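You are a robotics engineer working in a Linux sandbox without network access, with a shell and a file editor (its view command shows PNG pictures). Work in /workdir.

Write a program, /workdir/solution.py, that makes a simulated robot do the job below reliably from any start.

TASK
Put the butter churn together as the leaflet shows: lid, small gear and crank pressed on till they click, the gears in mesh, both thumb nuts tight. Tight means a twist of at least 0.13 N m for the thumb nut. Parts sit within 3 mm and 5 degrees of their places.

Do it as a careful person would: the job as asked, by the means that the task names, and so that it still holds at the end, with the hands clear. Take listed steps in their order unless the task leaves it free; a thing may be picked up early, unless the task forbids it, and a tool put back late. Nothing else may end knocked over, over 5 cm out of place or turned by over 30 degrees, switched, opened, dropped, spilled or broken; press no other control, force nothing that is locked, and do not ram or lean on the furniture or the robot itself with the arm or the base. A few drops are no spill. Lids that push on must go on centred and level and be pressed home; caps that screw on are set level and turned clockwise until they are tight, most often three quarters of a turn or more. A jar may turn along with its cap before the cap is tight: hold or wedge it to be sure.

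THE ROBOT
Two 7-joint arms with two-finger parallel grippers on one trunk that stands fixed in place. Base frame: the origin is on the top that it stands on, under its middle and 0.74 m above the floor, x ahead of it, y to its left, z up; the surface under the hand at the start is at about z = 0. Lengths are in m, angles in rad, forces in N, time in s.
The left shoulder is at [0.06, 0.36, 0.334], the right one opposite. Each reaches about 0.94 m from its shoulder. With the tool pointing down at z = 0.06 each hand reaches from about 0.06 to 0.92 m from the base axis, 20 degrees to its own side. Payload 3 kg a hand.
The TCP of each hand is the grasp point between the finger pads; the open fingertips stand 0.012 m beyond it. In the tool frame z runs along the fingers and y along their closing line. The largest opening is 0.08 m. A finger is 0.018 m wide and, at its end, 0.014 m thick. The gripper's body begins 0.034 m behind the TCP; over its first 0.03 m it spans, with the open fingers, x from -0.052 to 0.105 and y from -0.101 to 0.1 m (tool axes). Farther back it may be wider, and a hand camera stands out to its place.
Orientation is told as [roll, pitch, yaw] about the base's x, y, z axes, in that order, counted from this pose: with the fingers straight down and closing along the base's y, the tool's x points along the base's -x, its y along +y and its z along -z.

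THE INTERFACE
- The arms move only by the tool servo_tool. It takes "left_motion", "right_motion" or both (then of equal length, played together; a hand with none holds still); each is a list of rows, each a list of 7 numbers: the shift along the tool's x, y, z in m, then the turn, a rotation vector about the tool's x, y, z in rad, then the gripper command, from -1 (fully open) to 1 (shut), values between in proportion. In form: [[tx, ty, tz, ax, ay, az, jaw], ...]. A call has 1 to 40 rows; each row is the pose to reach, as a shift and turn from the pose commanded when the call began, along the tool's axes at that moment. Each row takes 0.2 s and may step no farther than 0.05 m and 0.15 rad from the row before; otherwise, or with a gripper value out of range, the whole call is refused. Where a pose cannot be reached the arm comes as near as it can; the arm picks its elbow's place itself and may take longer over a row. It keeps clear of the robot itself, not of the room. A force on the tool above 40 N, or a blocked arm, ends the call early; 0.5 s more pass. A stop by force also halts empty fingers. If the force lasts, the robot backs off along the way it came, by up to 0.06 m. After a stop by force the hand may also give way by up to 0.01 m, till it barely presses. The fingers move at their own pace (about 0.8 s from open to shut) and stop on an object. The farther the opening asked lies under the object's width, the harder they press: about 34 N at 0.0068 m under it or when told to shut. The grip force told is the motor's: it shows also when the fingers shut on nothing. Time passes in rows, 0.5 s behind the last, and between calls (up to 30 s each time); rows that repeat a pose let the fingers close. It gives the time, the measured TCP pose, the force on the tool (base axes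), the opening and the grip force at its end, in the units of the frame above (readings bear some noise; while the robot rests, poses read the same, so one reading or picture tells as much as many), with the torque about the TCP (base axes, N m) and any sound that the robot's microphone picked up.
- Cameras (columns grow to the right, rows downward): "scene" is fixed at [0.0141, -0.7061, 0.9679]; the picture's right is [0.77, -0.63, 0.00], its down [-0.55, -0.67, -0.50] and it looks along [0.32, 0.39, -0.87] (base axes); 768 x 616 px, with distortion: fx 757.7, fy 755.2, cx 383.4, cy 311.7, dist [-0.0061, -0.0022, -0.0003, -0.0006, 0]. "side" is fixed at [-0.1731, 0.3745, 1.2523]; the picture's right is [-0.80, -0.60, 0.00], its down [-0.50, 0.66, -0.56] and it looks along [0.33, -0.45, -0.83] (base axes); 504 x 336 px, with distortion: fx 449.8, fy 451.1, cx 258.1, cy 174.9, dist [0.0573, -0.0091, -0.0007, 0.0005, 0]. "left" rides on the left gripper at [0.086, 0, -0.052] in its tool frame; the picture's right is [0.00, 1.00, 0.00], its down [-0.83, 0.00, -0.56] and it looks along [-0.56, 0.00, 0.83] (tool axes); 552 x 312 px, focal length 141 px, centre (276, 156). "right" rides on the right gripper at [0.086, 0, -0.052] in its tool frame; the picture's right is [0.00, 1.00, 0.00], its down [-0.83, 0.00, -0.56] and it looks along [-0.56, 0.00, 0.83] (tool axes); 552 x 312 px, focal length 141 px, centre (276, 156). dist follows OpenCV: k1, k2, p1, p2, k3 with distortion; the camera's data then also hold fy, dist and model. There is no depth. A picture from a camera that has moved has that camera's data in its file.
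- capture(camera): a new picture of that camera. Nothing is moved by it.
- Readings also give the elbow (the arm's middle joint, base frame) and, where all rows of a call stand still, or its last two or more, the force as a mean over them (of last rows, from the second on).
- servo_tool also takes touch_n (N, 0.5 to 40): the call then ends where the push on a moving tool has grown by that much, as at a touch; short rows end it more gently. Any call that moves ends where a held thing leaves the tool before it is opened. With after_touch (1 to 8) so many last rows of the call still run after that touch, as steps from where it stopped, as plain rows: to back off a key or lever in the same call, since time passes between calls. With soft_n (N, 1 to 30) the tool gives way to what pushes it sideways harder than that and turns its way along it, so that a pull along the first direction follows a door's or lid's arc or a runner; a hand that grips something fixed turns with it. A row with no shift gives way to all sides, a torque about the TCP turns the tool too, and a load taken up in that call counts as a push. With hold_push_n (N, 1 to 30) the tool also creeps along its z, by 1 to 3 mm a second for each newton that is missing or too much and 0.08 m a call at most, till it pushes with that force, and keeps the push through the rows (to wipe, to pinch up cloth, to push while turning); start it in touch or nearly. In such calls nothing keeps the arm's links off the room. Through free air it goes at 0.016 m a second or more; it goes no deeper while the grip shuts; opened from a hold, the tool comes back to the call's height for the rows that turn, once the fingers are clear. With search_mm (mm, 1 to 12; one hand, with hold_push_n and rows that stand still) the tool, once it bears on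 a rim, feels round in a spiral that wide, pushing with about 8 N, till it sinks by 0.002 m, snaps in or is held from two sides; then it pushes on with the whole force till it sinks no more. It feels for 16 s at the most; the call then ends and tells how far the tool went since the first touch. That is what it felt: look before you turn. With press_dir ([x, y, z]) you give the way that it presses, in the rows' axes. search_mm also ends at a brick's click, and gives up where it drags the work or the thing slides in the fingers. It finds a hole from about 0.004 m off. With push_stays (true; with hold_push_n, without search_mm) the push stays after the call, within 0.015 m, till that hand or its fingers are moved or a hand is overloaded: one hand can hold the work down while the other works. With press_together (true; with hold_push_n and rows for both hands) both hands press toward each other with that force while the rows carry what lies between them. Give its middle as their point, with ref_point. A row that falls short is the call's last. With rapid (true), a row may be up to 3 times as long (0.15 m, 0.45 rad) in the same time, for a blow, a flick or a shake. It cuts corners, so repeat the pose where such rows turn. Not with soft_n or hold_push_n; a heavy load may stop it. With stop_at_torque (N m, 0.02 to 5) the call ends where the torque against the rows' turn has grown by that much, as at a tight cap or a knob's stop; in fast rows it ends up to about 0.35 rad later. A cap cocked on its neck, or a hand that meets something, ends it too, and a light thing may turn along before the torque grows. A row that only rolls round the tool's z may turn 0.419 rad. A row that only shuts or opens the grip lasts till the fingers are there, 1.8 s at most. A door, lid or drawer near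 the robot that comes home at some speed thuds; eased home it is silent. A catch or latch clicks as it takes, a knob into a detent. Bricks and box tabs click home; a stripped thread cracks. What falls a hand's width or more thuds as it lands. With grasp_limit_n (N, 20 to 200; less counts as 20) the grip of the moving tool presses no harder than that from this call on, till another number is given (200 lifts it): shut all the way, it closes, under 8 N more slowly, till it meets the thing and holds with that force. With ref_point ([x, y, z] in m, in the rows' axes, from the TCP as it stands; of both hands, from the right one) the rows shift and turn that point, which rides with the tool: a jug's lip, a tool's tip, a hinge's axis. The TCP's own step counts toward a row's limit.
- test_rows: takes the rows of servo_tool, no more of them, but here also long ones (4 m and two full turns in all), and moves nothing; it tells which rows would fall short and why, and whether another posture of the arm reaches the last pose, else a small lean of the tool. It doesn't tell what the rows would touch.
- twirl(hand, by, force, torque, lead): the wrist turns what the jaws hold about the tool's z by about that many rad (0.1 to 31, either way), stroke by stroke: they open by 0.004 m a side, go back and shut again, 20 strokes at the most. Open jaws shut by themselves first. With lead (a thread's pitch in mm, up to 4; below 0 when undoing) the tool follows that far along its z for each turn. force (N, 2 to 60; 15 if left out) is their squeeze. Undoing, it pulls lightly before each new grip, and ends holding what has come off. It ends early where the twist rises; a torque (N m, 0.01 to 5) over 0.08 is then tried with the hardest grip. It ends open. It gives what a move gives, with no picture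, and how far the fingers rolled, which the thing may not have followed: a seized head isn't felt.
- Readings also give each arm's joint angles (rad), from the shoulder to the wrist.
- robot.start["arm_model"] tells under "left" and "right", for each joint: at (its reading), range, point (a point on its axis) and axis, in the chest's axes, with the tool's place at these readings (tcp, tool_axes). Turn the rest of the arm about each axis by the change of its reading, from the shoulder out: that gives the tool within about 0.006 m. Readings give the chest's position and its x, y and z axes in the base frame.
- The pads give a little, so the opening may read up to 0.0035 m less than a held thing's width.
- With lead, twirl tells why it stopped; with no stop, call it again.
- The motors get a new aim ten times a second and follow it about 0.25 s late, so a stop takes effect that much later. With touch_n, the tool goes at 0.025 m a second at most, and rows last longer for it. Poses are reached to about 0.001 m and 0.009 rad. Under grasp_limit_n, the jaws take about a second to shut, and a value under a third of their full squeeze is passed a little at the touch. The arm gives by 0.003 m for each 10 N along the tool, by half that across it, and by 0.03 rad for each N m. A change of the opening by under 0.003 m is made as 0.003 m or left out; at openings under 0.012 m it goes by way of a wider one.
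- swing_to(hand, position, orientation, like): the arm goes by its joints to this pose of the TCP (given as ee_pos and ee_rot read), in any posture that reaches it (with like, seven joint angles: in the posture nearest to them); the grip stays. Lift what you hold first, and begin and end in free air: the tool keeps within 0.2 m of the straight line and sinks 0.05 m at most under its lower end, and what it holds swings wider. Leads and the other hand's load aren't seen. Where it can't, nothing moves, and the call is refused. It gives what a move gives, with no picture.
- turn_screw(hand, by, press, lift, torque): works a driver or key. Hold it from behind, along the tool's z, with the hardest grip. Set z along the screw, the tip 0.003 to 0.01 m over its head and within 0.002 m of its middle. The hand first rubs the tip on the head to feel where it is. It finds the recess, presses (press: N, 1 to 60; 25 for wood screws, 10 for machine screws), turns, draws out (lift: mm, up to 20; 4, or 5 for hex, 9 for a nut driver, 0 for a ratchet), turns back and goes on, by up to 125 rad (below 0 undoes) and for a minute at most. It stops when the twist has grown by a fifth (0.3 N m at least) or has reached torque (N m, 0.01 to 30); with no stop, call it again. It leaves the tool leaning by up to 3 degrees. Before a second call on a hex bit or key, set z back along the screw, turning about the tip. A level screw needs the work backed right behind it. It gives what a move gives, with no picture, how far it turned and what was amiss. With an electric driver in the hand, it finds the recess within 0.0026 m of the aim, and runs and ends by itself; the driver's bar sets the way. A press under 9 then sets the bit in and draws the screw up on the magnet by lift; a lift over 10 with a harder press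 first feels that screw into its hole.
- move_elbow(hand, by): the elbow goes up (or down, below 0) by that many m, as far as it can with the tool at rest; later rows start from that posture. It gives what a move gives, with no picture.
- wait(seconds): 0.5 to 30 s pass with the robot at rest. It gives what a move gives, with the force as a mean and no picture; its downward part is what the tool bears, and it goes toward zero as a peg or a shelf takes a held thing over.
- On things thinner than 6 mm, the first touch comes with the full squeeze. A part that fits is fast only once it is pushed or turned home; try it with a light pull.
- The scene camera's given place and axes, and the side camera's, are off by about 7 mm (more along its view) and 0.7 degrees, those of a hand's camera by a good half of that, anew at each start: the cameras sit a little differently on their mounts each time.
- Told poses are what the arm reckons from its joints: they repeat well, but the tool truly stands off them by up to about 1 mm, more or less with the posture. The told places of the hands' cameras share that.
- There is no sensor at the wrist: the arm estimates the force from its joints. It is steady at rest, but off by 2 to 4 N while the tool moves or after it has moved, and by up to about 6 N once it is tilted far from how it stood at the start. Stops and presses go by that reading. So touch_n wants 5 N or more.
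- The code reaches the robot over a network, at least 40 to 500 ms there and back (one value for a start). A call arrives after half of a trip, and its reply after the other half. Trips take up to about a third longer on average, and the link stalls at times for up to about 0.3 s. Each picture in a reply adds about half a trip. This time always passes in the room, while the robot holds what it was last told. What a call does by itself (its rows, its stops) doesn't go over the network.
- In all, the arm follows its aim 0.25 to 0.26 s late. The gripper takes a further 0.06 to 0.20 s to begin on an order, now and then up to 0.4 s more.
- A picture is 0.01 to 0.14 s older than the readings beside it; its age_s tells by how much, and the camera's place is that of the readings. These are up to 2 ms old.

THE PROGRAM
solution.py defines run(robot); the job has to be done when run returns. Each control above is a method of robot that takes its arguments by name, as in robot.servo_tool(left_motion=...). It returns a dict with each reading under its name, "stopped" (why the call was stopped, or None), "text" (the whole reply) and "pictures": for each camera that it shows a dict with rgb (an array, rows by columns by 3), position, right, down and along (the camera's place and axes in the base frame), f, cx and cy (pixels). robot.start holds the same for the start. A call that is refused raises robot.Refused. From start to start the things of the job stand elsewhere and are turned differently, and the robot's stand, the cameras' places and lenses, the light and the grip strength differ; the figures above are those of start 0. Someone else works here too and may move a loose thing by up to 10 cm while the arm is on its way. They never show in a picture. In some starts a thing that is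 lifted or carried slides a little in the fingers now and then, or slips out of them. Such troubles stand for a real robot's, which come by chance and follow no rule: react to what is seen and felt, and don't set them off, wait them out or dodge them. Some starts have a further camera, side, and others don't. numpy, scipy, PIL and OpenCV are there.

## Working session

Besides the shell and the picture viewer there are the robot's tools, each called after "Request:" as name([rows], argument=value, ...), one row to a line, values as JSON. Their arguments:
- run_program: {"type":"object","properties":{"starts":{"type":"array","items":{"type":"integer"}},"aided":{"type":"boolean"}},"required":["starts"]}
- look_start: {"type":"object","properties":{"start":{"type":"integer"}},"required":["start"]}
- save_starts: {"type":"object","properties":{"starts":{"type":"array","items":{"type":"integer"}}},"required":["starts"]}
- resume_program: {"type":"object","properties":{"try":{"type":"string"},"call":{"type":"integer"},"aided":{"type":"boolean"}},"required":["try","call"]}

Start 0 reads:
t: 0.0
left_ee_pos: [0.6355, -0.0601, 0.298]
left_ee_rot: [0.0, 0.0, 0.0]
left_wrist_force: [0.0, 0.0, 0.0]
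left_moment: [0.0, 0.0, 0.0]
left_finger_gap: 0.0801
left_grip_force: 0.0
left_joint angles: [0.578, 0.552, 0.07, 1.372, -0.04, 1.218, 0.651]
left_elbow: [0.2539, 0.226, 0.56]
right_ee_pos: [0.4515, -0.4737, 0.3866]
right_ee_rot: [0.0, -0.002, -0.002]
right_wrist_force: [0.0, 0.0, 0.0]
right_moment: [0.0, 0.0, 0.0]
right_finger_gap: 0.0801
right_grip_force: 0.1
right_joint angles: [-0.284, -0.468, 0.002, 2.403, 0.0, 1.204, -0.283]
right_elbow: [-0.0062, -0.3411, 0.6529]
chest position: [0.0, -0.0001, 0.334]
chest axes: [[1.0, 0.0, 0.0], [0.0, 1.0, 0.0], [0.0, 0.0, 1.0]]
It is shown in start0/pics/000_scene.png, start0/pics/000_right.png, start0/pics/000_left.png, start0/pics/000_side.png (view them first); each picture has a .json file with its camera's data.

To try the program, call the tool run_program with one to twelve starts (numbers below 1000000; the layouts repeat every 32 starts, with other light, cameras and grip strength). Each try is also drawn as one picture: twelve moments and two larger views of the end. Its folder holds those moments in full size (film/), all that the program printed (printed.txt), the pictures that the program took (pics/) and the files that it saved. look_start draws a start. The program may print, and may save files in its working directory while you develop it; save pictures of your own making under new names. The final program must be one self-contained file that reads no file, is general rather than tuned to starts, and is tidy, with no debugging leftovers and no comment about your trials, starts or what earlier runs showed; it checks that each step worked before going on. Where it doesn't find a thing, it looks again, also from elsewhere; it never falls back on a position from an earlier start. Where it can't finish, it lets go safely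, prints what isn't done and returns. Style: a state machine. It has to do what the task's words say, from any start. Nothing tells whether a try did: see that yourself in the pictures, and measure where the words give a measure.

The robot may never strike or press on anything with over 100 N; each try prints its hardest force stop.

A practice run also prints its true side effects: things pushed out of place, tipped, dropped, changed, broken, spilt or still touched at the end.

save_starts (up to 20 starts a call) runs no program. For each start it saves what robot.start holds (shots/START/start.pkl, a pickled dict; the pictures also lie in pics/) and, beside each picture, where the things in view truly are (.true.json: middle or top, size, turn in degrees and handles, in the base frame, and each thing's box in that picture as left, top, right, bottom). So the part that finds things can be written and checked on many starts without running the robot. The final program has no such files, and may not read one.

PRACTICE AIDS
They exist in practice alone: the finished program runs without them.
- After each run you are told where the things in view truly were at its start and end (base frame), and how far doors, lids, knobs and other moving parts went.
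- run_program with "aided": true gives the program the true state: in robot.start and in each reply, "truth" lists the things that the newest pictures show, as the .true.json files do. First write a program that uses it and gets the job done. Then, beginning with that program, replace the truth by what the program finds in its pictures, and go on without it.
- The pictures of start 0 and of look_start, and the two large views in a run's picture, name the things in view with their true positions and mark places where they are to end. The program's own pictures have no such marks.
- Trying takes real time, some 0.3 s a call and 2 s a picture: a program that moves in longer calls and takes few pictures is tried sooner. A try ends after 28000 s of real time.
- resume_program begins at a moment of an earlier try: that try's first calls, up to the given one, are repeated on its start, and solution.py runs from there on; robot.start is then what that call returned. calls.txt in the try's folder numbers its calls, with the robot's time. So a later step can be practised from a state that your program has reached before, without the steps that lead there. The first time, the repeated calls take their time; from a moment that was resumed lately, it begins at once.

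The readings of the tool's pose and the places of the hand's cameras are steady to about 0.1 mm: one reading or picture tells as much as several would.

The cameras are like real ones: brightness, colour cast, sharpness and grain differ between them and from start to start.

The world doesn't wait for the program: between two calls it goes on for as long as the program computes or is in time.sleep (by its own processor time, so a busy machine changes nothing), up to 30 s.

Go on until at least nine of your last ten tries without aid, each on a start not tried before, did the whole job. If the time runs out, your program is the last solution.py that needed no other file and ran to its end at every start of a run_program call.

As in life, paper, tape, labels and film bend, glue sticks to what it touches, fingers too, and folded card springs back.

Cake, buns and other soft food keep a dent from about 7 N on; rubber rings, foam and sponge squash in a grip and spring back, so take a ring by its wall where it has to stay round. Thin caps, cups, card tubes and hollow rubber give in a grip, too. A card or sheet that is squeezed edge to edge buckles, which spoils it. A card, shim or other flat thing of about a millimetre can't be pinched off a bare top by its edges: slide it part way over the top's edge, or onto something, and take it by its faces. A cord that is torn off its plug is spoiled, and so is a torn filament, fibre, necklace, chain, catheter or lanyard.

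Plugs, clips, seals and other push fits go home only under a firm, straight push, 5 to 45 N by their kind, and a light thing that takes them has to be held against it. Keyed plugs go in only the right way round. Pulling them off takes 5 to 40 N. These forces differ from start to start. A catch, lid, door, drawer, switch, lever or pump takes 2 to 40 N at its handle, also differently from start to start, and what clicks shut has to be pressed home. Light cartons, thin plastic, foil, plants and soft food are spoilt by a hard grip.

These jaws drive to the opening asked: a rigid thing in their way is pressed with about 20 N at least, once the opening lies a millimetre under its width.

```bash
cd /workdir; ls -laR . | head -50; for f in start0/pics/*.json; do echo $f; cat $f; echo; done; nproc; free -g; python3 -V; pip list 2>/dev/null
```

```text
.:
total 16
drwxr-xr-x  4 agent agent 4096 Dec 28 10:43 .
drwxr-xr-x 22 root  root  4096 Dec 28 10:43 ..
drwxr-xr-x  2 agent agent 4096 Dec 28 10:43 pics
drwxr-xr-x  3 agent agent 4096 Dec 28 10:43 start0

./pics:
total 8
drwxr-xr-x 2 agent agent 4096 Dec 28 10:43 .
drwxr-xr-x 4 agent agent 4096 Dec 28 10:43 ..

./start0:
total 12
drwxr-xr-x 3 agent agent 4096 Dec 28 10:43 .
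drwxr-xr-x 4 agent agent 4096 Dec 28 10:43 ..
drwxr-xr-x 2 agent agent 4096 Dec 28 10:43 pics

./start0/pics:
total 1380
drwxr-xr-x 2 agent agent   4096 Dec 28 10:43 .
drwxr-xr-x 3 agent agent   4096 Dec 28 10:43 ..
-rw-r--r-- 1 agent agent    197 Jan  1  1970 000_left.json
-rw-r--r-- 1 agent agent 273844 Jan  1  1970 000_left.png
-rw-r--r-- 1 agent agent    195 Jan  1  1970 000_right.json
-rw-r--r-- 1 agent agent 233066 Jan  1  1970 000_right.png
-rw-r--r-- 1 agent agent    275 Jan  1  1970 000_scene.json
-rw-r--r-- 1 agent agent 564294 Jan  1  1970 000_scene.png
-rw-r--r-- 1 agent agent    276 Jan  1  1970 000_side.json
-rw-r--r-- 1 agent agent 312103 Jan  1  1970 000_side.png
start0/pics/000_left.json
{"position": [0.5493, -0.0598, 0.3503], "right": [0.0009, 1.0, 0.0002], "down": [0.8283, -0.0008, 0.5603], "along": [0.5603, -0.0004, -0.8283], "f": 141.3, "cx": 276.0, "cy": 156.0, "age_s": 0.024}
start0/pics/000_right.json
{"position": [0.3646, -0.4743, 0.4384], "right": [0.0018, 1.0, -0.0003], "down": [0.827, -0.0013, 0.5621], "along": [0.5621, -0.0013, -0.827], "f": 141.3, "cx": 276.0, "cy": 156.0, "age_s": 0.04}
start0/pics/000_scene.json
{"position": [0.0141, -0.7061, 0.9679], "right": [0.7748, -0.6322, 0.0], "down": [-0.5475, -0.671, -0.5], "along": [0.3161, 0.3874, -0.866], "f": 757.7, "cx": 383.4, "cy": 311.7, "fy": 755.2, "dist": [-0.0061, -0.0022, -0.0003, -0.0006, 0], "model": "radial", "age_s": 0.027}
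start0/pics/000_side.json
{"position": [-0.1731, 0.3745, 1.2523], "right": [-0.8013, -0.5982, 0.0], "down": [-0.496, 0.6644, -0.559], "along": [0.3344, -0.448, -0.8291], "f": 449.8, "cx": 258.1, "cy": 174.9, "fy": 451.1, "dist": [0.0573, -0.0091, -0.0007, 0.0005, 0], "model": "radial", "age_s": 0.044}
2
               total        used        free      shared  buff/cache   available
Mem:               3           0           3           0           0           3
Swap:              0           0           0
Python 3.13.15
```

View /workdir/start0/pics/000_scene.png

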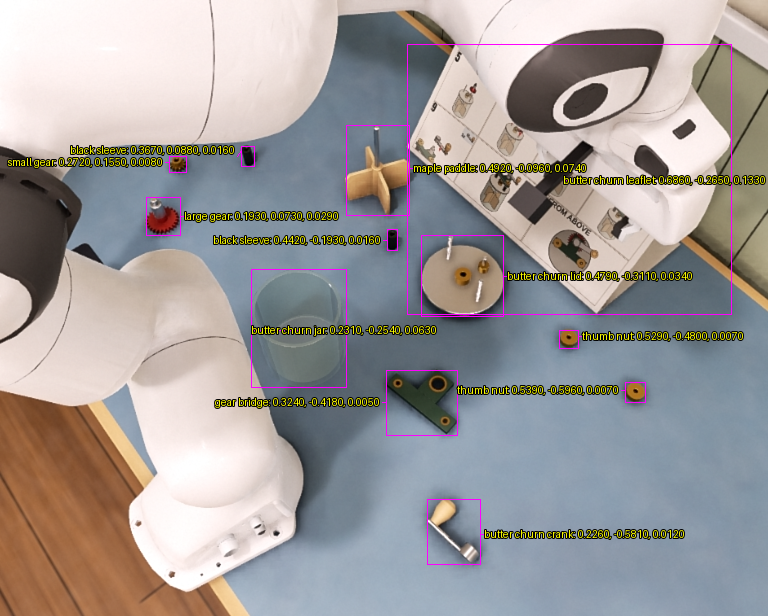

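View /workdir/start0/pics/000_right.png

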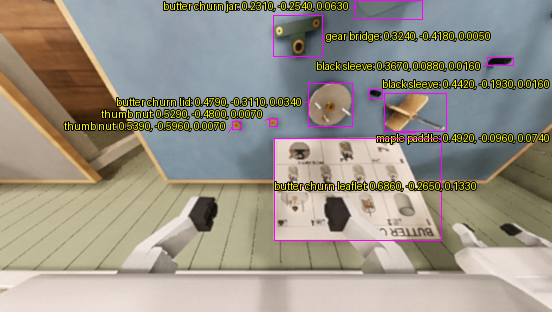

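View /workdir/start0/pics/000_left.png

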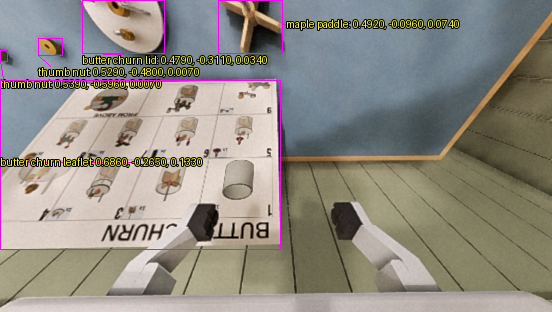

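View /workdir/start0/pics/000_side.png

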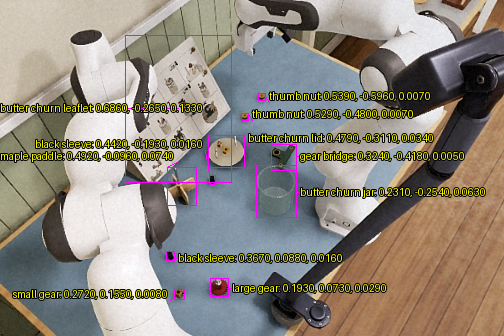

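Request:
save_starts(starts=[0,1,2,3,4,5,6,7,8,9,10,11,12,13,14,15])

```text
shots/0: start.pkl, pics/000_scene.true.json, pics/000_right.true.json, pics/000_left.true.json, pics/000_side.true.json
shots/1: start.pkl, pics/000_scene.true.json, pics/000_right.true.json, pics/000_left.true.json, pics/000_side.true.json
shots/2: start.pkl, pics/000_scene.true.json, pics/000_right.true.json, pics/000_left.true.json, pics/000_side.true.json
shots/3: start.pkl, pics/000_scene.true.json, pics/000_right.true.json, pics/000_left.true.json, pics/000_side.true.json
shots/4: start.pkl, pics/000_scene.true.json, pics/000_right.true.json, pics/000_left.true.json, pics/000_side.true.json
shots/5: start.pkl, pics/000_scene.true.json, pics/000_right.true.json, pics/000_left.true.json, pics/000_side.true.json
shots/6: start.pkl, pics/000_scene.true.json, pics/000_right.true.json, pics/000_left.true.json, pics/000_side.true.json
shots/7: start.pkl, pics/000_scene.true.json, pics/000_right.true.json, pics/000_left.true.json, pics/000_side.true.json
shots/8: start.pkl, pics/000_scene.true.json, pics/000_right.true.json, pics/000_left.true.json, pics/000_side.true.json
shots/9: start.pkl, pics/000_scene.true.json, pics/000_right.true.json, pics/000_left.true.json, pics/000_side.true.json
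shots/10: start.pkl, pics/000_scene.true.json, pics/000_right.true.json, pics/000_left.true.json, pics/000_side.true.json
shots/11: start.pkl, pics/000_scene.true.json, pics/000_right.true.json, pics/000_left.true.json, pics/000_side.true.json
shots/12: start.pkl, pics/000_scene.true.json, pics/000_right.true.json, pics/000_left.true.json, pics/000_side.true.json
shots/13: start.pkl, pics/000_scene.true.json, pics/000_right.true.json, pics/000_left.true.json, pics/000_side.true.json
shots/14: start.pkl, pics/000_scene.true.json, pics/000_right.true.json, pics/000_left.true.json, pics/000_side.true.json
shots/15: start.pkl, pics/000_scene.true.json, pics/000_right.true.json, pics/000_left.true.json, pics/000_side.true.json
```

```bash
cd /workdir; python3 -c "
import numpy, scipy, cv2, PIL
print(numpy.__version__, scipy.__version__, cv2.__version__, PIL.__version__)
import pkgutil
print([m.name for m in pkgutil.iter_modules() if not m.name.startswith('_')][-60:])
"; which gcc g++ cc clang; ls shots | head; ls -R shots/0
```

```text
2.3.5 1.16.1 4.12.0 12.3.0
['this', 'threading', 'timeit', 'tkinter', 'token', 'tokenize', 'tomllib', 'trace', 'traceback', 'tracemalloc', 'tty', 'turtle', 'turtledemo', 'types', 'typing', 'unittest', 'urllib', 'uuid', 'venv', 'warnings', 'wave', 'weakref', 'webbrowser', 'wsgiref', 'xml', 'xmlrpc', 'zipapp', 'zipfile', 'zipimport', 'zoneinfo', 'array', 'binascii', 'cmath', 'fcntl', 'grp', 'math', 'mmap', 'pyexpat', 'readline', 'resource', 'select', 'syslog', 'termios', 'unicodedata', 'xxlimited', 'xxlimited_35', 'xxsubtype', 'zlib', 'OpenGL', 'PIL', 'absl', 'etils', 'fsspec', 'glfw', 'importlib_resources', 'mujoco', 'numpy', 'scipy', 'typing_extensions', 'zipp']
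0
1
10
11
12
13
14
15
2
3
shots/0:
pics
start.pkl

shots/0/pics:
000_left.json
000_left.png
000_left.true.json
000_right.json
000_right.png
000_right.true.json
000_scene.json
000_scene.png
000_scene.true.json
000_side.json
000_side.png
000_side.true.jsonwhich: no gcc in (/usr/local/sbin:/usr/local/bin:/usr/sbin:/usr/bin:/sbin:/bin)
which: no g++ in (/usr/local/sbin:/usr/local/bin:/usr/sbin:/usr/bin:/sbin:/bin)
which: no cc in (/usr/local/sbin:/usr/local/bin:/usr/sbin:/usr/bin:/sbin:/bin)
which: no clang in (/usr/local/sbin:/usr/local/bin:/usr/sbin:/usr/bin:/sbin:/bin)
```

```bash
cd /workdir; cat shots/0/pics/000_scene.true.json; echo; python3 -c "
import pickle, numpy as np
s=pickle.load(open('shots/0/start.pkl','rb'))
for k,v in s.items():
    if k=='pictures':
        for c,p in v.items(): print(c,{a:(b if a!='rgb' else b.shape) for a,b in p.items()})
    else: print(k,repr(v))
"
```

```text
{"time_s": 0.0, "things": [{"name": "butter churn jar", "centre": [0.231, -0.254, 0.063], "size": [0.116, 0.116, 0.125], "yaw": 158.0, "tilt": 0, "foot_top_z": [0.0, 0.125], "box": [251, 269, 346, 387]}, {"name": "maple paddle", "centre": [0.492, -0.096, 0.074], "size": [0.103, 0.103, 0.148], "yaw": 70.0, "tilt": 0, "foot_top_z": [0.0, 0.148], "box": [346, 125, 409, 215]}, {"name": "large gear", "centre": [0.193, 0.073, 0.029], "size": [0.051, 0.051, 0.057], "yaw": 67.0, "tilt": 0, "foot_top_z": [0.0, 0.057], "box": [146, 197, 180, 235]}, {"name": "gear bridge", "centre": [0.324, -0.418, 0.005], "size": [0.108, 0.063, 0.009], "yaw": -81.0, "tilt": 0, "foot_top_z": [0.0, 0.009], "box": [386, 370, 457, 435]}, {"name": "black sleeve", "centre": [0.442, -0.193, 0.016], "size": [0.016, 0.015, 0.032], "yaw": 138.0, "tilt": 0, "foot_top_z": [0.0, 0.032], "box": [387, 229, 397, 250]}, {"name":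 "black sleeve", "centre": [0.367, 0.088, 0.016], "size": [0.016, 0.015, 0.032], "yaw": 110.0, "tilt": 0, "foot_top_z": [0.0, 0.032], "box": [241, 146, 254, 166]}, {"name": "butter churn lid", "centre": [0.479, -0.311, 0.034], "size": [0.122, 0.122, 0.068], "yaw": -101.0, "tilt": 0, "foot_top_z": [0.0, 0.068], "box": [421, 235, 503, 316]}, {"name": "small gear", "centre": [0.272, 0.155, 0.008], "size": [0.027, 0.027, 0.016], "yaw": 104.0, "tilt": 0, "foot_top_z": [0.0, 0.016], "box": [169, 156, 186, 172]}, {"name": "thumb nut", "centre": [0.529, -0.48, 0.007], "size": [0.025, 0.025, 0.013], "yaw": 94.0, "tilt": 0, "foot_top_z": [0.0, 0.013], "box": [559, 330, 578, 348]}, {"name": "thumb nut", "centre": [0.539, -0.596, 0.007], "size": [0.025, 0.025, 0.013], "yaw": 161.0, "tilt": 0, "foot_top_z": [0.0, 0.013], "box": [625, 382, 645, 402]}, {"name": "butter churn crank", "centre": [0.226, -0.581, 0.012], "size": [0.078, 0.022, 0.039], "yaw": 96.0, "tilt": 81, "foot_top_z": [-0.004, 0.028], "box": [427, 499, 480, 564]}, {"name": "butter churn leaflet", "centre": [0.686, -0.265, 0.133], "size": [0.42, 0.193, 0.265], "yaw": -89.0, "tilt": 0, "foot_top_z": [0.0, 0.265], "box": [407, 44, 731, 314]}]}
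stopped None
text 't: 0.0\nleft_ee_pos: [0.6355, -0.0601, 0.298]\nleft_ee_rot: [0.0, 0.0, 0.0]\nleft_wrist_force: [0.0, 0.0, 0.0]\nleft_moment: [0.0, 0.0, 0.0]\nleft_finger_gap: 0.0801\nleft_grip_force: 0.0\nleft_joint angles: [0.578, 0.552, 0.07, 1.372, -0.04, 1.218, 0.651]\nleft_elbow: [0.2539, 0.226, 0.56]\nright_ee_pos: [0.4515, -0.4737, 0.3866]\nright_ee_rot: [0.0, -0.002, -0.002]\nright_wrist_force: [0.0, 0.0, 0.0]\nright_moment: [0.0, 0.0, 0.0]\nright_finger_gap: 0.0801\nright_grip_force: 0.1\nright_joint angles: [-0.284, -0.468, 0.002, 2.403, 0.0, 1.204, -0.283]\nright_elbow: [-0.0062, -0.3411, 0.6529]\nchest position: [0.0, -0.0001, 0.334]\nchest axes: [[1.0, 0.0, 0.0], [0.0, 1.0, 0.0], [0.0, 0.0, 1.0]]'
t 0.0
left_ee_pos [0.6355, -0.0601, 0.298]
left_ee_rot [0.0, 0.0, 0.0]
left_wrist_force [0.0, 0.0, 0.0]
left_moment [0.0, 0.0, 0.0]
left_finger_gap 0.0801
left_grip_force 0.0
left_joint angles [0.578, 0.552, 0.07, 1.372, -0.04, 1.218, 0.651]
left_elbow [0.2539, 0.226, 0.56]
right_ee_pos [0.4515, -0.4737, 0.3866]
right_ee_rot [0.0, -0.002, -0.002]
right_wrist_force [0.0, 0.0, 0.0]
right_moment [0.0, 0.0, 0.0]
right_finger_gap 0.0801
right_grip_force 0.1
right_joint angles [-0.284, -0.468, 0.002, 2.403, 0.0, 1.204, -0.283]
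right_elbow [-0.0062, -0.3411, 0.6529]
chest position [0.0, -0.0001, 0.334]
chest axes [[1.0, 0.0, 0.0], [0.0, 1.0, 0.0], [0.0, 0.0, 1.0]]
scene {'position': array([ 0.0141, -0.7061,  0.9679]), 'right': array([ 0.7748, -0.6322,  0.    ]), 'down': array([-0.5475, -0.671 , -0.5   ]), 'along': array([ 0.3161,  0.3874, -0.866 ]), 'f': 757.7, 'cx': 383.4, 'cy': 311.7, 'fy': 755.2, 'dist': array([-0.0061, -0.0022, -0.0003, -0.0006,  0.    ]), 'model': 'radial', 'age_s': 0.027, 'rgb': (616, 768, 3)}
right {'position': array([ 0.3646, -0.4743,  0.4384]), 'right': array([ 1.8e-03,  1.0e+00, -3.0e-04]), 'down': array([ 0.827 , -0.0013,  0.5621]), 'along': array([ 0.5621, -0.0013, -0.827 ]), 'f': 141.3, 'cx': 276.0, 'cy': 156.0, 'age_s': 0.04, 'rgb': (312, 552, 3)}
left {'position': array([ 0.5493, -0.0598,  0.3503]), 'right': array([9.e-04, 1.e+00, 2.e-04]), 'down': array([ 8.283e-01, -8.000e-04,  5.603e-01]), 'along': array([ 5.603e-01, -4.000e-04, -8.283e-01]), 'f': 141.3, 'cx': 276.0, 'cy': 156.0, 'age_s': 0.024, 'rgb': (312, 552, 3)}
side {'position': array([-0.1731,  0.3745,  1.2523]), 'right': array([-0.8013, -0.5982,  0.    ]), 'down': array([-0.496 ,  0.6644, -0.559 ]), 'along': array([ 0.3344, -0.448 , -0.8291]), 'f': 449.8, 'cx': 258.1, 'cy': 174.9, 'fy': 451.1, 'dist': array([ 0.0573, -0.0091, -0.0007,  0.0005,  0.    ]), 'model': 'radial', 'age_s': 0.044, 'rgb': (336, 504, 3)}
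arm_model {'left': {'at': [0.57788, 0.55152, 0.07016, 1.37253, -0.03962, 1.21911, 0.65083], 'range': [[-2.86234, 2.86234], [-1.72788, 1.72788], [-2.86234, 2.86234], [0.10472, 3.03687], [-2.86234, 2.86234], [-0.57596, 3.12414], [-3.64774, 2.07694]], 'point': [[0.06, 0.36, 0.0], [0.06, 0.36, 0.0], [0.1987, 0.2695, 0.2692], [0.2543, 0.2264, 0.2261], [0.5655, -0.0067, 0.1711], [0.5655, -0.0067, 0.1711], [0.6355, -0.0601, 0.0641]], 'axis': [[0.0, 0.0, -1.0], [0.5462, 0.8376, 0.0], [-0.4389, 0.2862, -0.8517], [0.595, 0.8029, -0.0368], [-0.7466, 0.569, 0.3447], [0.6063, 0.7953, 0.0003], [-0.0001, -0.0004, 1.0]], 'slides': [False, False, False, False, False, False, False], 'tcp': [0.6355, -0.06, -0.0359], 'tool_axes': [[-1.0, 0.0005, -0.0001], [0.0005, 1.0, 0.0004], [0.0001, 0.0004, -1.0]]}, 'right': {'at': [-0.28431, -0.46845, 0.00105, 2.40349, 0.00087, 1.20445, -0.28239], 'range': [[-2.86234, 2.86234], [-1.72788, 1.72788], [-2.86234, 2.86234], [0.10472, 3.03687], [-2.86234, 2.86234], [-0.57596, 3.12414], [-3.64774, 2.07694]], 'point': [[0.06, -0.36, 0.0], [0.06, -0.36, 0.0], [-0.0769, -0.32, 0.282], [-0.0062, -0.3406, 0.3192], [0.3665, -0.4491, 0.2595], [0.3665, -0.4491, 0.2595], [0.4512, -0.4738, 0.1527]], 'axis': [[0.0, 0.0, 1.0], [0.2805, 0.9599, 0.0], [-0.4333, 0.1266, 0.8923], [0.2796, 0.9601, -0.0004], [0.8971, -0.2614, -0.3562], [0.2799, 0.96, 0.0003], [0.0022, -0.0003, -1.0]], 'slides': [False, False, False, False, False, False, False], 'tcp': [0.4514, -0.4738, 0.0527], 'tool_axes': [[-1.0, 0.0013, -0.0022], [0.0013, 1.0, -0.0003], [0.0022, -0.0003, -1.0]]}}
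```

Request:
save_starts(starts=[16,17,18,19,20,21,22,23,24,25,26,27,28,29,30,31])

```text
shots/16: start.pkl, pics/000_scene.true.json, pics/000_right.true.json, pics/000_left.true.json, pics/000_side.true.json
shots/17: start.pkl, pics/000_scene.true.json, pics/000_right.true.json, pics/000_left.true.json, pics/000_side.true.json
shots/18: start.pkl, pics/000_scene.true.json, pics/000_right.true.json, pics/000_left.true.json, pics/000_side.true.json
shots/19: start.pkl, pics/000_scene.true.json, pics/000_right.true.json, pics/000_left.true.json, pics/000_side.true.json
shots/20: start.pkl, pics/000_scene.true.json, pics/000_right.true.json, pics/000_left.true.json, pics/000_side.true.json
shots/21: start.pkl, pics/000_scene.true.json, pics/000_right.true.json, pics/000_left.true.json, pics/000_side.true.json
shots/22: start.pkl, pics/000_scene.true.json, pics/000_right.true.json, pics/000_left.true.json, pics/000_side.true.json
shots/23: start.pkl, pics/000_scene.true.json, pics/000_right.true.json, pics/000_left.true.json, pics/000_side.true.json
shots/24: start.pkl, pics/000_scene.true.json, pics/000_right.true.json, pics/000_left.true.json, pics/000_side.true.json
shots/25: start.pkl, pics/000_scene.true.json, pics/000_right.true.json, pics/000_left.true.json, pics/000_side.true.json
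shots/26: start.pkl, pics/000_scene.true.json, pics/000_right.true.json, pics/000_left.true.json, pics/000_side.true.json
shots/27: start.pkl, pics/000_scene.true.json, pics/000_right.true.json, pics/000_left.true.json, pics/000_side.true.json
shots/28: start.pkl, pics/000_scene.true.json, pics/000_right.true.json, pics/000_left.true.json, pics/000_side.true.json
shots/29: start.pkl, pics/000_scene.true.json, pics/000_right.true.json, pics/000_left.true.json, pics/000_side.true.json
shots/30: start.pkl, pics/000_scene.true.json, pics/000_right.true.json, pics/000_left.true.json, pics/000_side.true.json
shots/31: start.pkl, pics/000_scene.true.json, pics/000_right.true.json, pics/000_left.true.json, pics/000_side.true.json
```

```bash
cd /workdir; mkdir -p dev; cat > dev/mont.py <<'E'
import sys, cv2, numpy as np
def mont(files, out, cols=3, scale=1.0, labels=None):
    ims=[]
    for i,f in enumerate(files):
        im=cv2.imread(f) if isinstance(f,str) else f
        im=cv2.resize(im,None,fx=scale,fy=scale,interpolation=cv2.INTER_AREA if scale<1 else cv2.INTER_CUBIC)
        lab = labels[i] if labels else (f if isinstance(f,str) else str(i))
        cv2.putText(im,lab[-40:],(3,13),0,0.45,(0,0,0),3);cv2.putText(im,lab[-40:],(3,13),0,0.45,(0,255,255),1)
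        ims.append(im)
    h=max(i.shape[0] for i in ims); w=max(i.shape[1] for i in ims)
    rows=(len(ims)+cols-1)//cols
    M=np.zeros((rows*h,cols*w,3),np.uint8)
    for i,im in enumerate(ims):
        M[i//cols*h:i//cols*h+im.shape[0],i%cols*w:i%cols*w+im.shape[1]]=im
    cv2.imwrite(out,M)
if __name__=='__main__':
    mont(sys.argv[4:],sys.argv[1],int(sys.argv[2]),float(sys.argv[3]))
E
python3 dev/mont.py dev/m.png 3 0.8 shots/{1,2,3,4,5,6}/pics/000_scene.png
python3 - <<'E'
import json,glob,pickle,numpy as np
for s in range(32):
    T={}
    for f in glob.glob(f'shots/{s}/pics/*.true.json'):
        for t in json.load(open(f))['things']:
            T[(t['name'],tuple(t['centre']))]=t
    st=pickle.load(open(f'shots/{s}/start.pkl','rb'))
    print(s,len(T),list(st['pictures']),st['left_ee_pos'],st['right_ee_pos'], st['pictures']['scene']['position'])
    print('   ',' '.join(f"{k[0].split()[-1] if 'gear'!=k[0].split()[-1] else k[0].split()[0]}({k[1][0]:.2f},{k[1][1]:.2f})" for k in sorted(T)))
E
```

```text
0 12 ['scene', 'right', 'left', 'side'] [0.6355, -0.0601, 0.298] [0.4515, -0.4737, 0.3866] [ 0.0141 -0.7061  0.9679]
    sleeve(0.37,0.09) sleeve(0.44,-0.19) crank(0.23,-0.58) jar(0.23,-0.25) leaflet(0.69,-0.27) lid(0.48,-0.31) bridge(0.32,-0.42) large(0.19,0.07) paddle(0.49,-0.10) small(0.27,0.15) nut(0.53,-0.48) nut(0.54,-0.60)
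1 12 ['scene', 'right', 'left', 'side'] [0.5567, -0.0076, 0.2966] [0.4546, -0.495, 0.3003] [ 0.8859 -0.4253  0.7515]
    sleeve(-0.05,0.10) sleeve(0.04,0.11) crank(0.54,-0.27) jar(0.18,-0.23) leaflet(0.52,0.10) lid(0.47,-0.13) bridge(0.38,-0.29) large(0.22,0.00) paddle(0.19,0.13) small(0.29,-0.09) nut(0.23,-0.41) nut(0.54,-0.41)
2 12 ['scene', 'right', 'left', 'side'] [0.4852, -0.0013, 0.3686] [0.3017, -0.4348, 0.3267] [ 0.699  -1.0556  1.0346]
    sleeve(0.27,-0.03) sleeve(0.27,0.02) crank(0.41,-0.42) jar(0.41,-0.25) leaflet(0.68,-0.18) lid(0.22,-0.17) bridge(0.23,-0.35) large(0.49,0.09) paddle(0.47,-0.06) small(0.34,-0.11) nut(0.33,-0.53) nut(0.61,-0.46)
3 12 ['scene', 'right', 'left', 'side'] [0.5527, -0.0086, 0.3655] [0.3737, -0.5106, 0.3418] [-0.4392  0.185   0.6277]
    sleeve(0.08,0.18) sleeve(0.13,-0.14) crank(0.55,-0.41) jar(0.31,-0.13) leaflet(0.51,0.12) lid(0.53,-0.23) bridge(0.32,-0.30) large(0.19,-0.26) paddle(0.19,0.04) small(0.12,0.14) nut(0.32,-0.41) nut(0.41,-0.28)
4 12 ['scene', 'right', 'left', 'side'] [0.5887, -0.028, 0.2836] [0.3711, -0.5278, 0.2855] [0.0692 0.2205 0.9381]
    sleeve(0.39,-0.13) sleeve(0.45,-0.28) crank(0.39,-0.54) jar(0.32,0.02) leaflet(0.68,-0.20) lid(0.50,-0.69) bridge(0.43,-0.38) large(0.32,-0.16) paddle(0.29,-0.27) small(0.47,-0.16) nut(0.34,-0.45) nut(0.47,-0.54)
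5 12 ['scene', 'right', 'left', 'side'] [0.543, 0.2549, 0.2861] [0.5432, -0.2361, 0.3625] [0.0815 0.7279 0.8307]
    sleeve(0.35,0.49) sleeve(0.51,0.20) crank(0.30,-0.21) jar(0.41,0.06) leaflet(0.67,0.06) lid(0.46,-0.14) bridge(0.33,-0.08) large(0.21,-0.00) paddle(0.57,0.39) small(0.25,0.07) nut(0.45,-0.24) nut(0.50,0.02)
6 12 ['scene', 'right', 'left', 'side'] [0.5959, 0.0179, 0.3002] [0.4772, -0.4921, 0.3341] [0.4895 0.6546 0.7773]
    sleeve(0.15,0.19) sleeve(0.47,0.34) crank(0.48,-0.43) jar(0.18,-0.10) leaflet(0.65,-0.05) lid(0.40,-0.24) bridge(0.20,-0.27) large(0.45,-0.06) paddle(0.43,0.08) small(0.52,0.25) nut(0.27,-0.38) nut(0.29,-0.47)
7 12 ['scene', 'right', 'left', 'side'] [0.6151, -0.0639, 0.3173] [0.4464, -0.4619, 0.3133] [0.0101 0.1735 0.9164]
    sleeve(0.15,0.02) sleeve(0.18,-0.02) crank(0.67,-0.38) jar(0.26,-0.31) leaflet(0.56,-0.01) lid(0.43,-0.16) bridge(0.46,-0.36) large(0.14,-0.24) paddle(0.29,-0.08) small(0.31,0.14) nut(0.31,-0.43) nut(0.38,-0.45)
8 12 ['scene', 'right', 'left', 'side'] [0.4846, -0.014, 0.3143] [0.3795, -0.4694, 0.3334] [ 0.2016 -1.2999  0.8008]
    sleeve(0.23,0.08) sleeve(0.47,0.18) crank(0.21,-0.53) jar(0.41,-0.14) leaflet(0.63,-0.14) lid(0.41,-0.36) bridge(0.28,-0.36) large(0.20,-0.19) paddle(0.41,0.05) small(0.26,0.14) nut(0.34,-0.55) nut(0.44,-0.25)
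9 12 ['scene', 'right', 'left', 'side'] [0.4808, -0.0675, 0.373] [0.3162, -0.4739, 0.3269] [-0.058   0.2122  0.7863]
    sleeve(0.28,-0.12) sleeve(0.36,-0.05) crank(0.40,-0.39) jar(0.43,-0.18) leaflet(0.66,-0.22) lid(0.34,-0.60) bridge(0.32,-0.36) large(0.32,0.01) paddle(0.49,-0.01) small(0.29,-0.25) nut(0.18,-0.37) nut(0.53,-0.61)
10 12 ['scene', 'right', 'left', 'side'] [0.4808, -0.0653, 0.3688] [0.4665, -0.5051, 0.2927] [ 0.042  -0.908   0.6766]
    sleeve(0.34,0.03) sleeve(0.46,0.03) crank(0.26,-0.47) jar(0.29,-0.21) leaflet(0.69,-0.15) lid(0.50,-0.38) bridge(0.35,-0.37) large(0.56,0.18) paddle(0.45,-0.13) small(0.32,-0.07) nut(0.30,-0.55) nut(0.56,-0.52)
11 12 ['scene', 'right', 'left', 'side'] [0.5517, -0.0917, 0.3428] [0.4329, -0.4992, 0.3151] [-0.0847  0.2291  0.8052]
    sleeve(0.29,0.06) sleeve(0.47,0.03) crank(0.32,-0.61) jar(0.30,-0.19) leaflet(0.66,-0.25) lid(0.45,-0.44) bridge(0.31,-0.37) large(0.24,-0.01) paddle(0.46,-0.07) small(0.45,-0.25) nut(0.32,-0.50) nut(0.59,-0.52)
12 12 ['scene', 'right', 'left', 'side'] [0.5656, 0.2124, 0.356] [0.4668, -0.2755, 0.3591] [ 0.1212 -0.624   0.7636]
    sleeve(0.22,0.09) sleeve(0.49,-0.01) crank(0.16,-0.06) jar(0.40,0.01) leaflet(0.63,0.09) lid(0.43,-0.16) bridge(0.31,-0.17) large(0.42,0.17) paddle(0.39,0.42) small(0.28,0.03) nut(0.30,-0.29) nut(0.40,-0.33)
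13 12 ['scene', 'right', 'left', 'side'] [0.4849, -0.0203, 0.3011] [0.366, -0.4767, 0.2956] [-0.2281  0.2578  0.8276]
    sleeve(0.13,-0.01) sleeve(0.36,-0.14) crank(0.74,-0.35) jar(0.28,-0.19) leaflet(0.57,0.04) lid(0.60,-0.28) bridge(0.49,-0.38) large(0.12,0.10) paddle(0.47,-0.15) small(0.25,-0.06) nut(0.25,-0.31) nut(0.65,-0.42)
14 12 ['scene', 'right', 'left', 'side'] [0.5579, -0.0451, 0.3311] [0.3896, -0.5348, 0.3041] [-0.0101  0.2443  0.8677]
    sleeve(0.33,-0.30) sleeve(0.38,-0.10) crank(0.24,-0.20) jar(0.46,-0.27) leaflet(0.69,-0.26) lid(0.47,-0.44) bridge(0.20,-0.30) large(0.29,0.02) paddle(0.59,0.10) small(0.23,-0.42) nut(0.27,-0.57) nut(0.47,-0.57)
15 12 ['scene', 'right', 'left', 'side'] [0.5577, -0.0516, 0.2996] [0.4249, -0.5411, 0.3863] [ 0.1259 -0.8452  0.7758]
    sleeve(0.47,-0.17) sleeve(0.51,-0.04) crank(0.27,-0.47) jar(0.18,0.02) leaflet(0.64,-0.15) lid(0.34,-0.12) bridge(0.36,-0.31) large(0.34,0.08) paddle(0.47,0.16) small(0.23,0.21) nut(0.23,-0.35) nut(0.38,-0.45)
16 12 ['scene', 'right', 'left', 'side'] [0.4823, -0.0509, 0.3807] [0.4339, -0.5128, 0.3323] [ 0.0048 -1.0507  1.1031]
    sleeve(0.54,0.16) sleeve(0.54,-0.10) crank(0.43,-0.53) jar(0.36,-0.17) leaflet(0.69,-0.18) lid(0.47,-0.35) bridge(0.23,-0.25) large(0.37,0.11) paddle(0.20,-0.06) small(0.49,0.32) nut(0.25,-0.44) nut(0.33,-0.58)
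17 12 ['scene', 'right', 'left', 'side'] [0.5655, -0.0173, 0.3139] [0.3115, -0.4081, 0.353] [ 0.5415 -0.9649  0.662 ]
    sleeve(0.29,0.06) sleeve(0.32,0.02) crank(0.46,-0.56) jar(0.30,-0.15) leaflet(0.61,-0.28) lid(0.39,-0.39) bridge(0.20,-0.33) large(0.42,0.27) paddle(0.54,0.02) small(0.43,-0.07) nut(0.26,-0.46) nut(0.26,-0.52)
18 12 ['scene', 'right', 'left', 'side'] [0.4772, -0.0885, 0.3555] [0.3183, -0.4559, 0.3552] [ 0.5781 -0.9897  0.6757]
    sleeve(0.03,0.08) sleeve(0.44,-0.23) crank(0.57,-0.46) jar(0.23,-0.17) leaflet(0.59,0.02) lid(0.65,-0.31) bridge(0.42,-0.36) large(0.18,0.04) paddle(0.37,-0.06) small(0.14,-0.08) nut(0.42,-0.48) nut(0.57,-0.54)
19 12 ['scene', 'right', 'left', 'side'] [0.5287, 0.1852, 0.285] [0.4856, -0.2314, 0.2984] [0.3437 0.6646 0.8593]
    sleeve(0.13,0.18) sleeve(0.46,0.12) crank(0.43,-0.36) jar(0.41,0.01) leaflet(0.61,-0.02) lid(0.39,-0.21) bridge(0.22,-0.17) large(0.33,0.41) paddle(0.27,0.02) small(0.36,0.20) nut(0.12,-0.22) nut(0.33,-0.38)
20 12 ['scene', 'right', 'left', 'side'] [0.484, -0.0382, 0.3635] [0.4943, -0.4622, 0.2799] [-0.1678  0.251   0.8817]
    sleeve(0.16,0.21) sleeve(0.20,-0.16) crank(0.35,-0.42) jar(0.31,-0.12) leaflet(0.50,0.10) lid(0.65,-0.25) bridge(0.44,-0.29) large(0.17,-0.08) paddle(0.19,0.08) small(0.31,-0.25) nut(0.36,0.00) nut(0.48,-0.45)
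21 12 ['scene', 'right', 'left', 'side'] [0.5568, -0.0677, 0.3213] [0.3746, -0.442, 0.3039] [-0.2547  0.3097  0.7243]
    sleeve(0.09,-0.03) sleeve(0.11,-0.16) crank(0.38,-0.43) jar(0.25,-0.20) leaflet(0.55,0.07) lid(0.34,-0.07) bridge(0.40,-0.28) large(0.10,0.16) paddle(0.21,0.08) small(0.17,-0.02) nut(0.29,-0.33) nut(0.52,-0.32)
22 12 ['scene', 'right', 'left', 'side'] [0.5883, -0.0487, 0.2978] [0.4385, -0.5278, 0.3862] [ 0.9145 -1.1202  0.9159]
    sleeve(0.10,0.12) sleeve(0.19,-0.01) crank(0.48,-0.51) jar(0.40,-0.14) leaflet(0.63,-0.03) lid(0.62,-0.32) bridge(0.43,-0.35) large(0.14,-0.21) paddle(0.27,-0.32) small(0.23,0.08) nut(0.56,-0.42) nut(0.70,-0.42)
23 12 ['scene', 'right', 'left', 'side'] [0.5875, -0.01, 0.3221] [0.4248, -0.3815, 0.302] [-0.0161 -0.8865  0.6634]
    sleeve(0.26,-0.04) sleeve(0.39,0.27) crank(0.42,-0.31) jar(0.39,-0.11) leaflet(0.69,-0.10) lid(0.36,-0.56) bridge(0.26,-0.18) large(0.44,0.19) paddle(0.44,0.05) small(0.29,0.03) nut(0.19,-0.28) nut(0.53,-0.16)
24 12 ['scene', 'right', 'left', 'side'] [0.5391, -0.0692, 0.3831] [0.3863, -0.5442, 0.2847] [0.3211 0.6044 0.7244]
    sleeve(0.50,0.05) sleeve(0.51,-0.01) crank(0.27,-0.51) jar(0.33,-0.14) leaflet(0.68,-0.18) lid(0.47,-0.37) bridge(0.33,-0.34) large(0.22,0.08) paddle(0.53,0.19) small(0.45,-0.10) nut(0.24,-0.28) nut(0.43,-0.54)
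25 12 ['scene', 'right', 'left', 'side'] [0.5688, -0.0093, 0.3629] [0.3587, -0.3719, 0.3519] [ 0.3095 -1.0191  0.8304]
    sleeve(0.51,-0.20) sleeve(0.53,0.07) crank(0.60,-0.60) jar(0.16,-0.17) leaflet(0.68,-0.23) lid(0.47,-0.45) bridge(0.32,-0.32) large(0.27,0.05) paddle(0.41,-0.06) small(0.41,-0.23) nut(0.21,-0.48) nut(0.25,-0.49)
26 12 ['scene', 'right', 'left', 'side'] [0.5279, -0.0255, 0.2963] [0.3807, -0.5749, 0.3042] [-0.3535  0.0276  0.7516]
    sleeve(0.06,-0.11) sleeve(0.23,0.10) crank(0.75,-0.36) jar(0.16,-0.21) leaflet(0.65,-0.04) lid(0.64,-0.52) bridge(0.45,-0.34) large(0.10,0.04) paddle(0.44,-0.17) small(0.28,0.00) nut(0.29,-0.32) nut(0.54,-0.29)
27 12 ['scene', 'right', 'left', 'side'] [0.4846, -0.0276, 0.3166] [0.4082, -0.5005, 0.3531] [-0.0507 -0.666   0.8888]
    sleeve(0.33,-0.12) sleeve(0.34,0.01) crank(0.31,-0.55) jar(0.30,-0.26) leaflet(0.68,-0.30) lid(0.48,-0.51) bridge(0.32,-0.44) large(0.40,-0.10) paddle(0.47,0.08) small(0.39,-0.03) nut(0.23,-0.55) nut(0.43,-0.25)
28 12 ['scene', 'right', 'left', 'side'] [0.5377, 0.2551, 0.3232] [0.6152, -0.2279, 0.3568] [ 0.345  -0.9827  0.8589]
    sleeve(0.10,0.02) sleeve(0.49,0.05) crank(0.38,0.01) jar(0.24,-0.01) leaflet(0.64,-0.01) lid(0.41,-0.17) bridge(0.21,-0.15) large(0.49,0.28) paddle(0.31,0.49) small(0.38,0.20) nut(0.23,-0.28) nut(0.30,-0.29)
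29 12 ['scene', 'right', 'left', 'side'] [0.5477, -0.1023, 0.3741] [0.3739, -0.5345, 0.3251] [ 0.7956 -0.9293  0.7848]
    sleeve(0.07,0.11) sleeve(0.12,-0.09) crank(0.78,-0.42) jar(0.24,-0.30) leaflet(0.61,0.01) lid(0.54,-0.22) bridge(0.43,-0.33) large(0.21,-0.15) paddle(0.40,-0.14) small(0.29,-0.05) nut(0.36,-0.26) nut(0.64,-0.31)
30 12 ['scene', 'right', 'left', 'side'] [0.5497, -0.1044, 0.338] [0.4205, -0.5268, 0.3121] [-0.1322  0.1427  0.8506]
    sleeve(0.16,-0.08) sleeve(0.17,0.03) crank(0.41,-0.48) jar(0.24,-0.27) leaflet(0.61,-0.01) lid(0.54,-0.25) bridge(0.46,-0.39) large(0.26,-0.07) paddle(0.35,-0.15) small(0.49,-0.11) nut(0.64,-0.37) nut(0.72,-0.35)
31 12 ['scene', 'right', 'left', 'side'] [0.552, -0.0247, 0.3695] [0.3625, -0.4953, 0.3728] [-0.0615  0.3735  0.6441]
    sleeve(0.35,-0.34) sleeve(0.41,-0.13) crank(0.35,-0.65) jar(0.25,-0.16) leaflet(0.68,-0.26) lid(0.46,-0.32) bridge(0.26,-0.34) large(0.29,-0.00) paddle(0.41,-0.03) small(0.48,-0.16) nut(0.39,-0.48) nut(0.62,-0.59)
```

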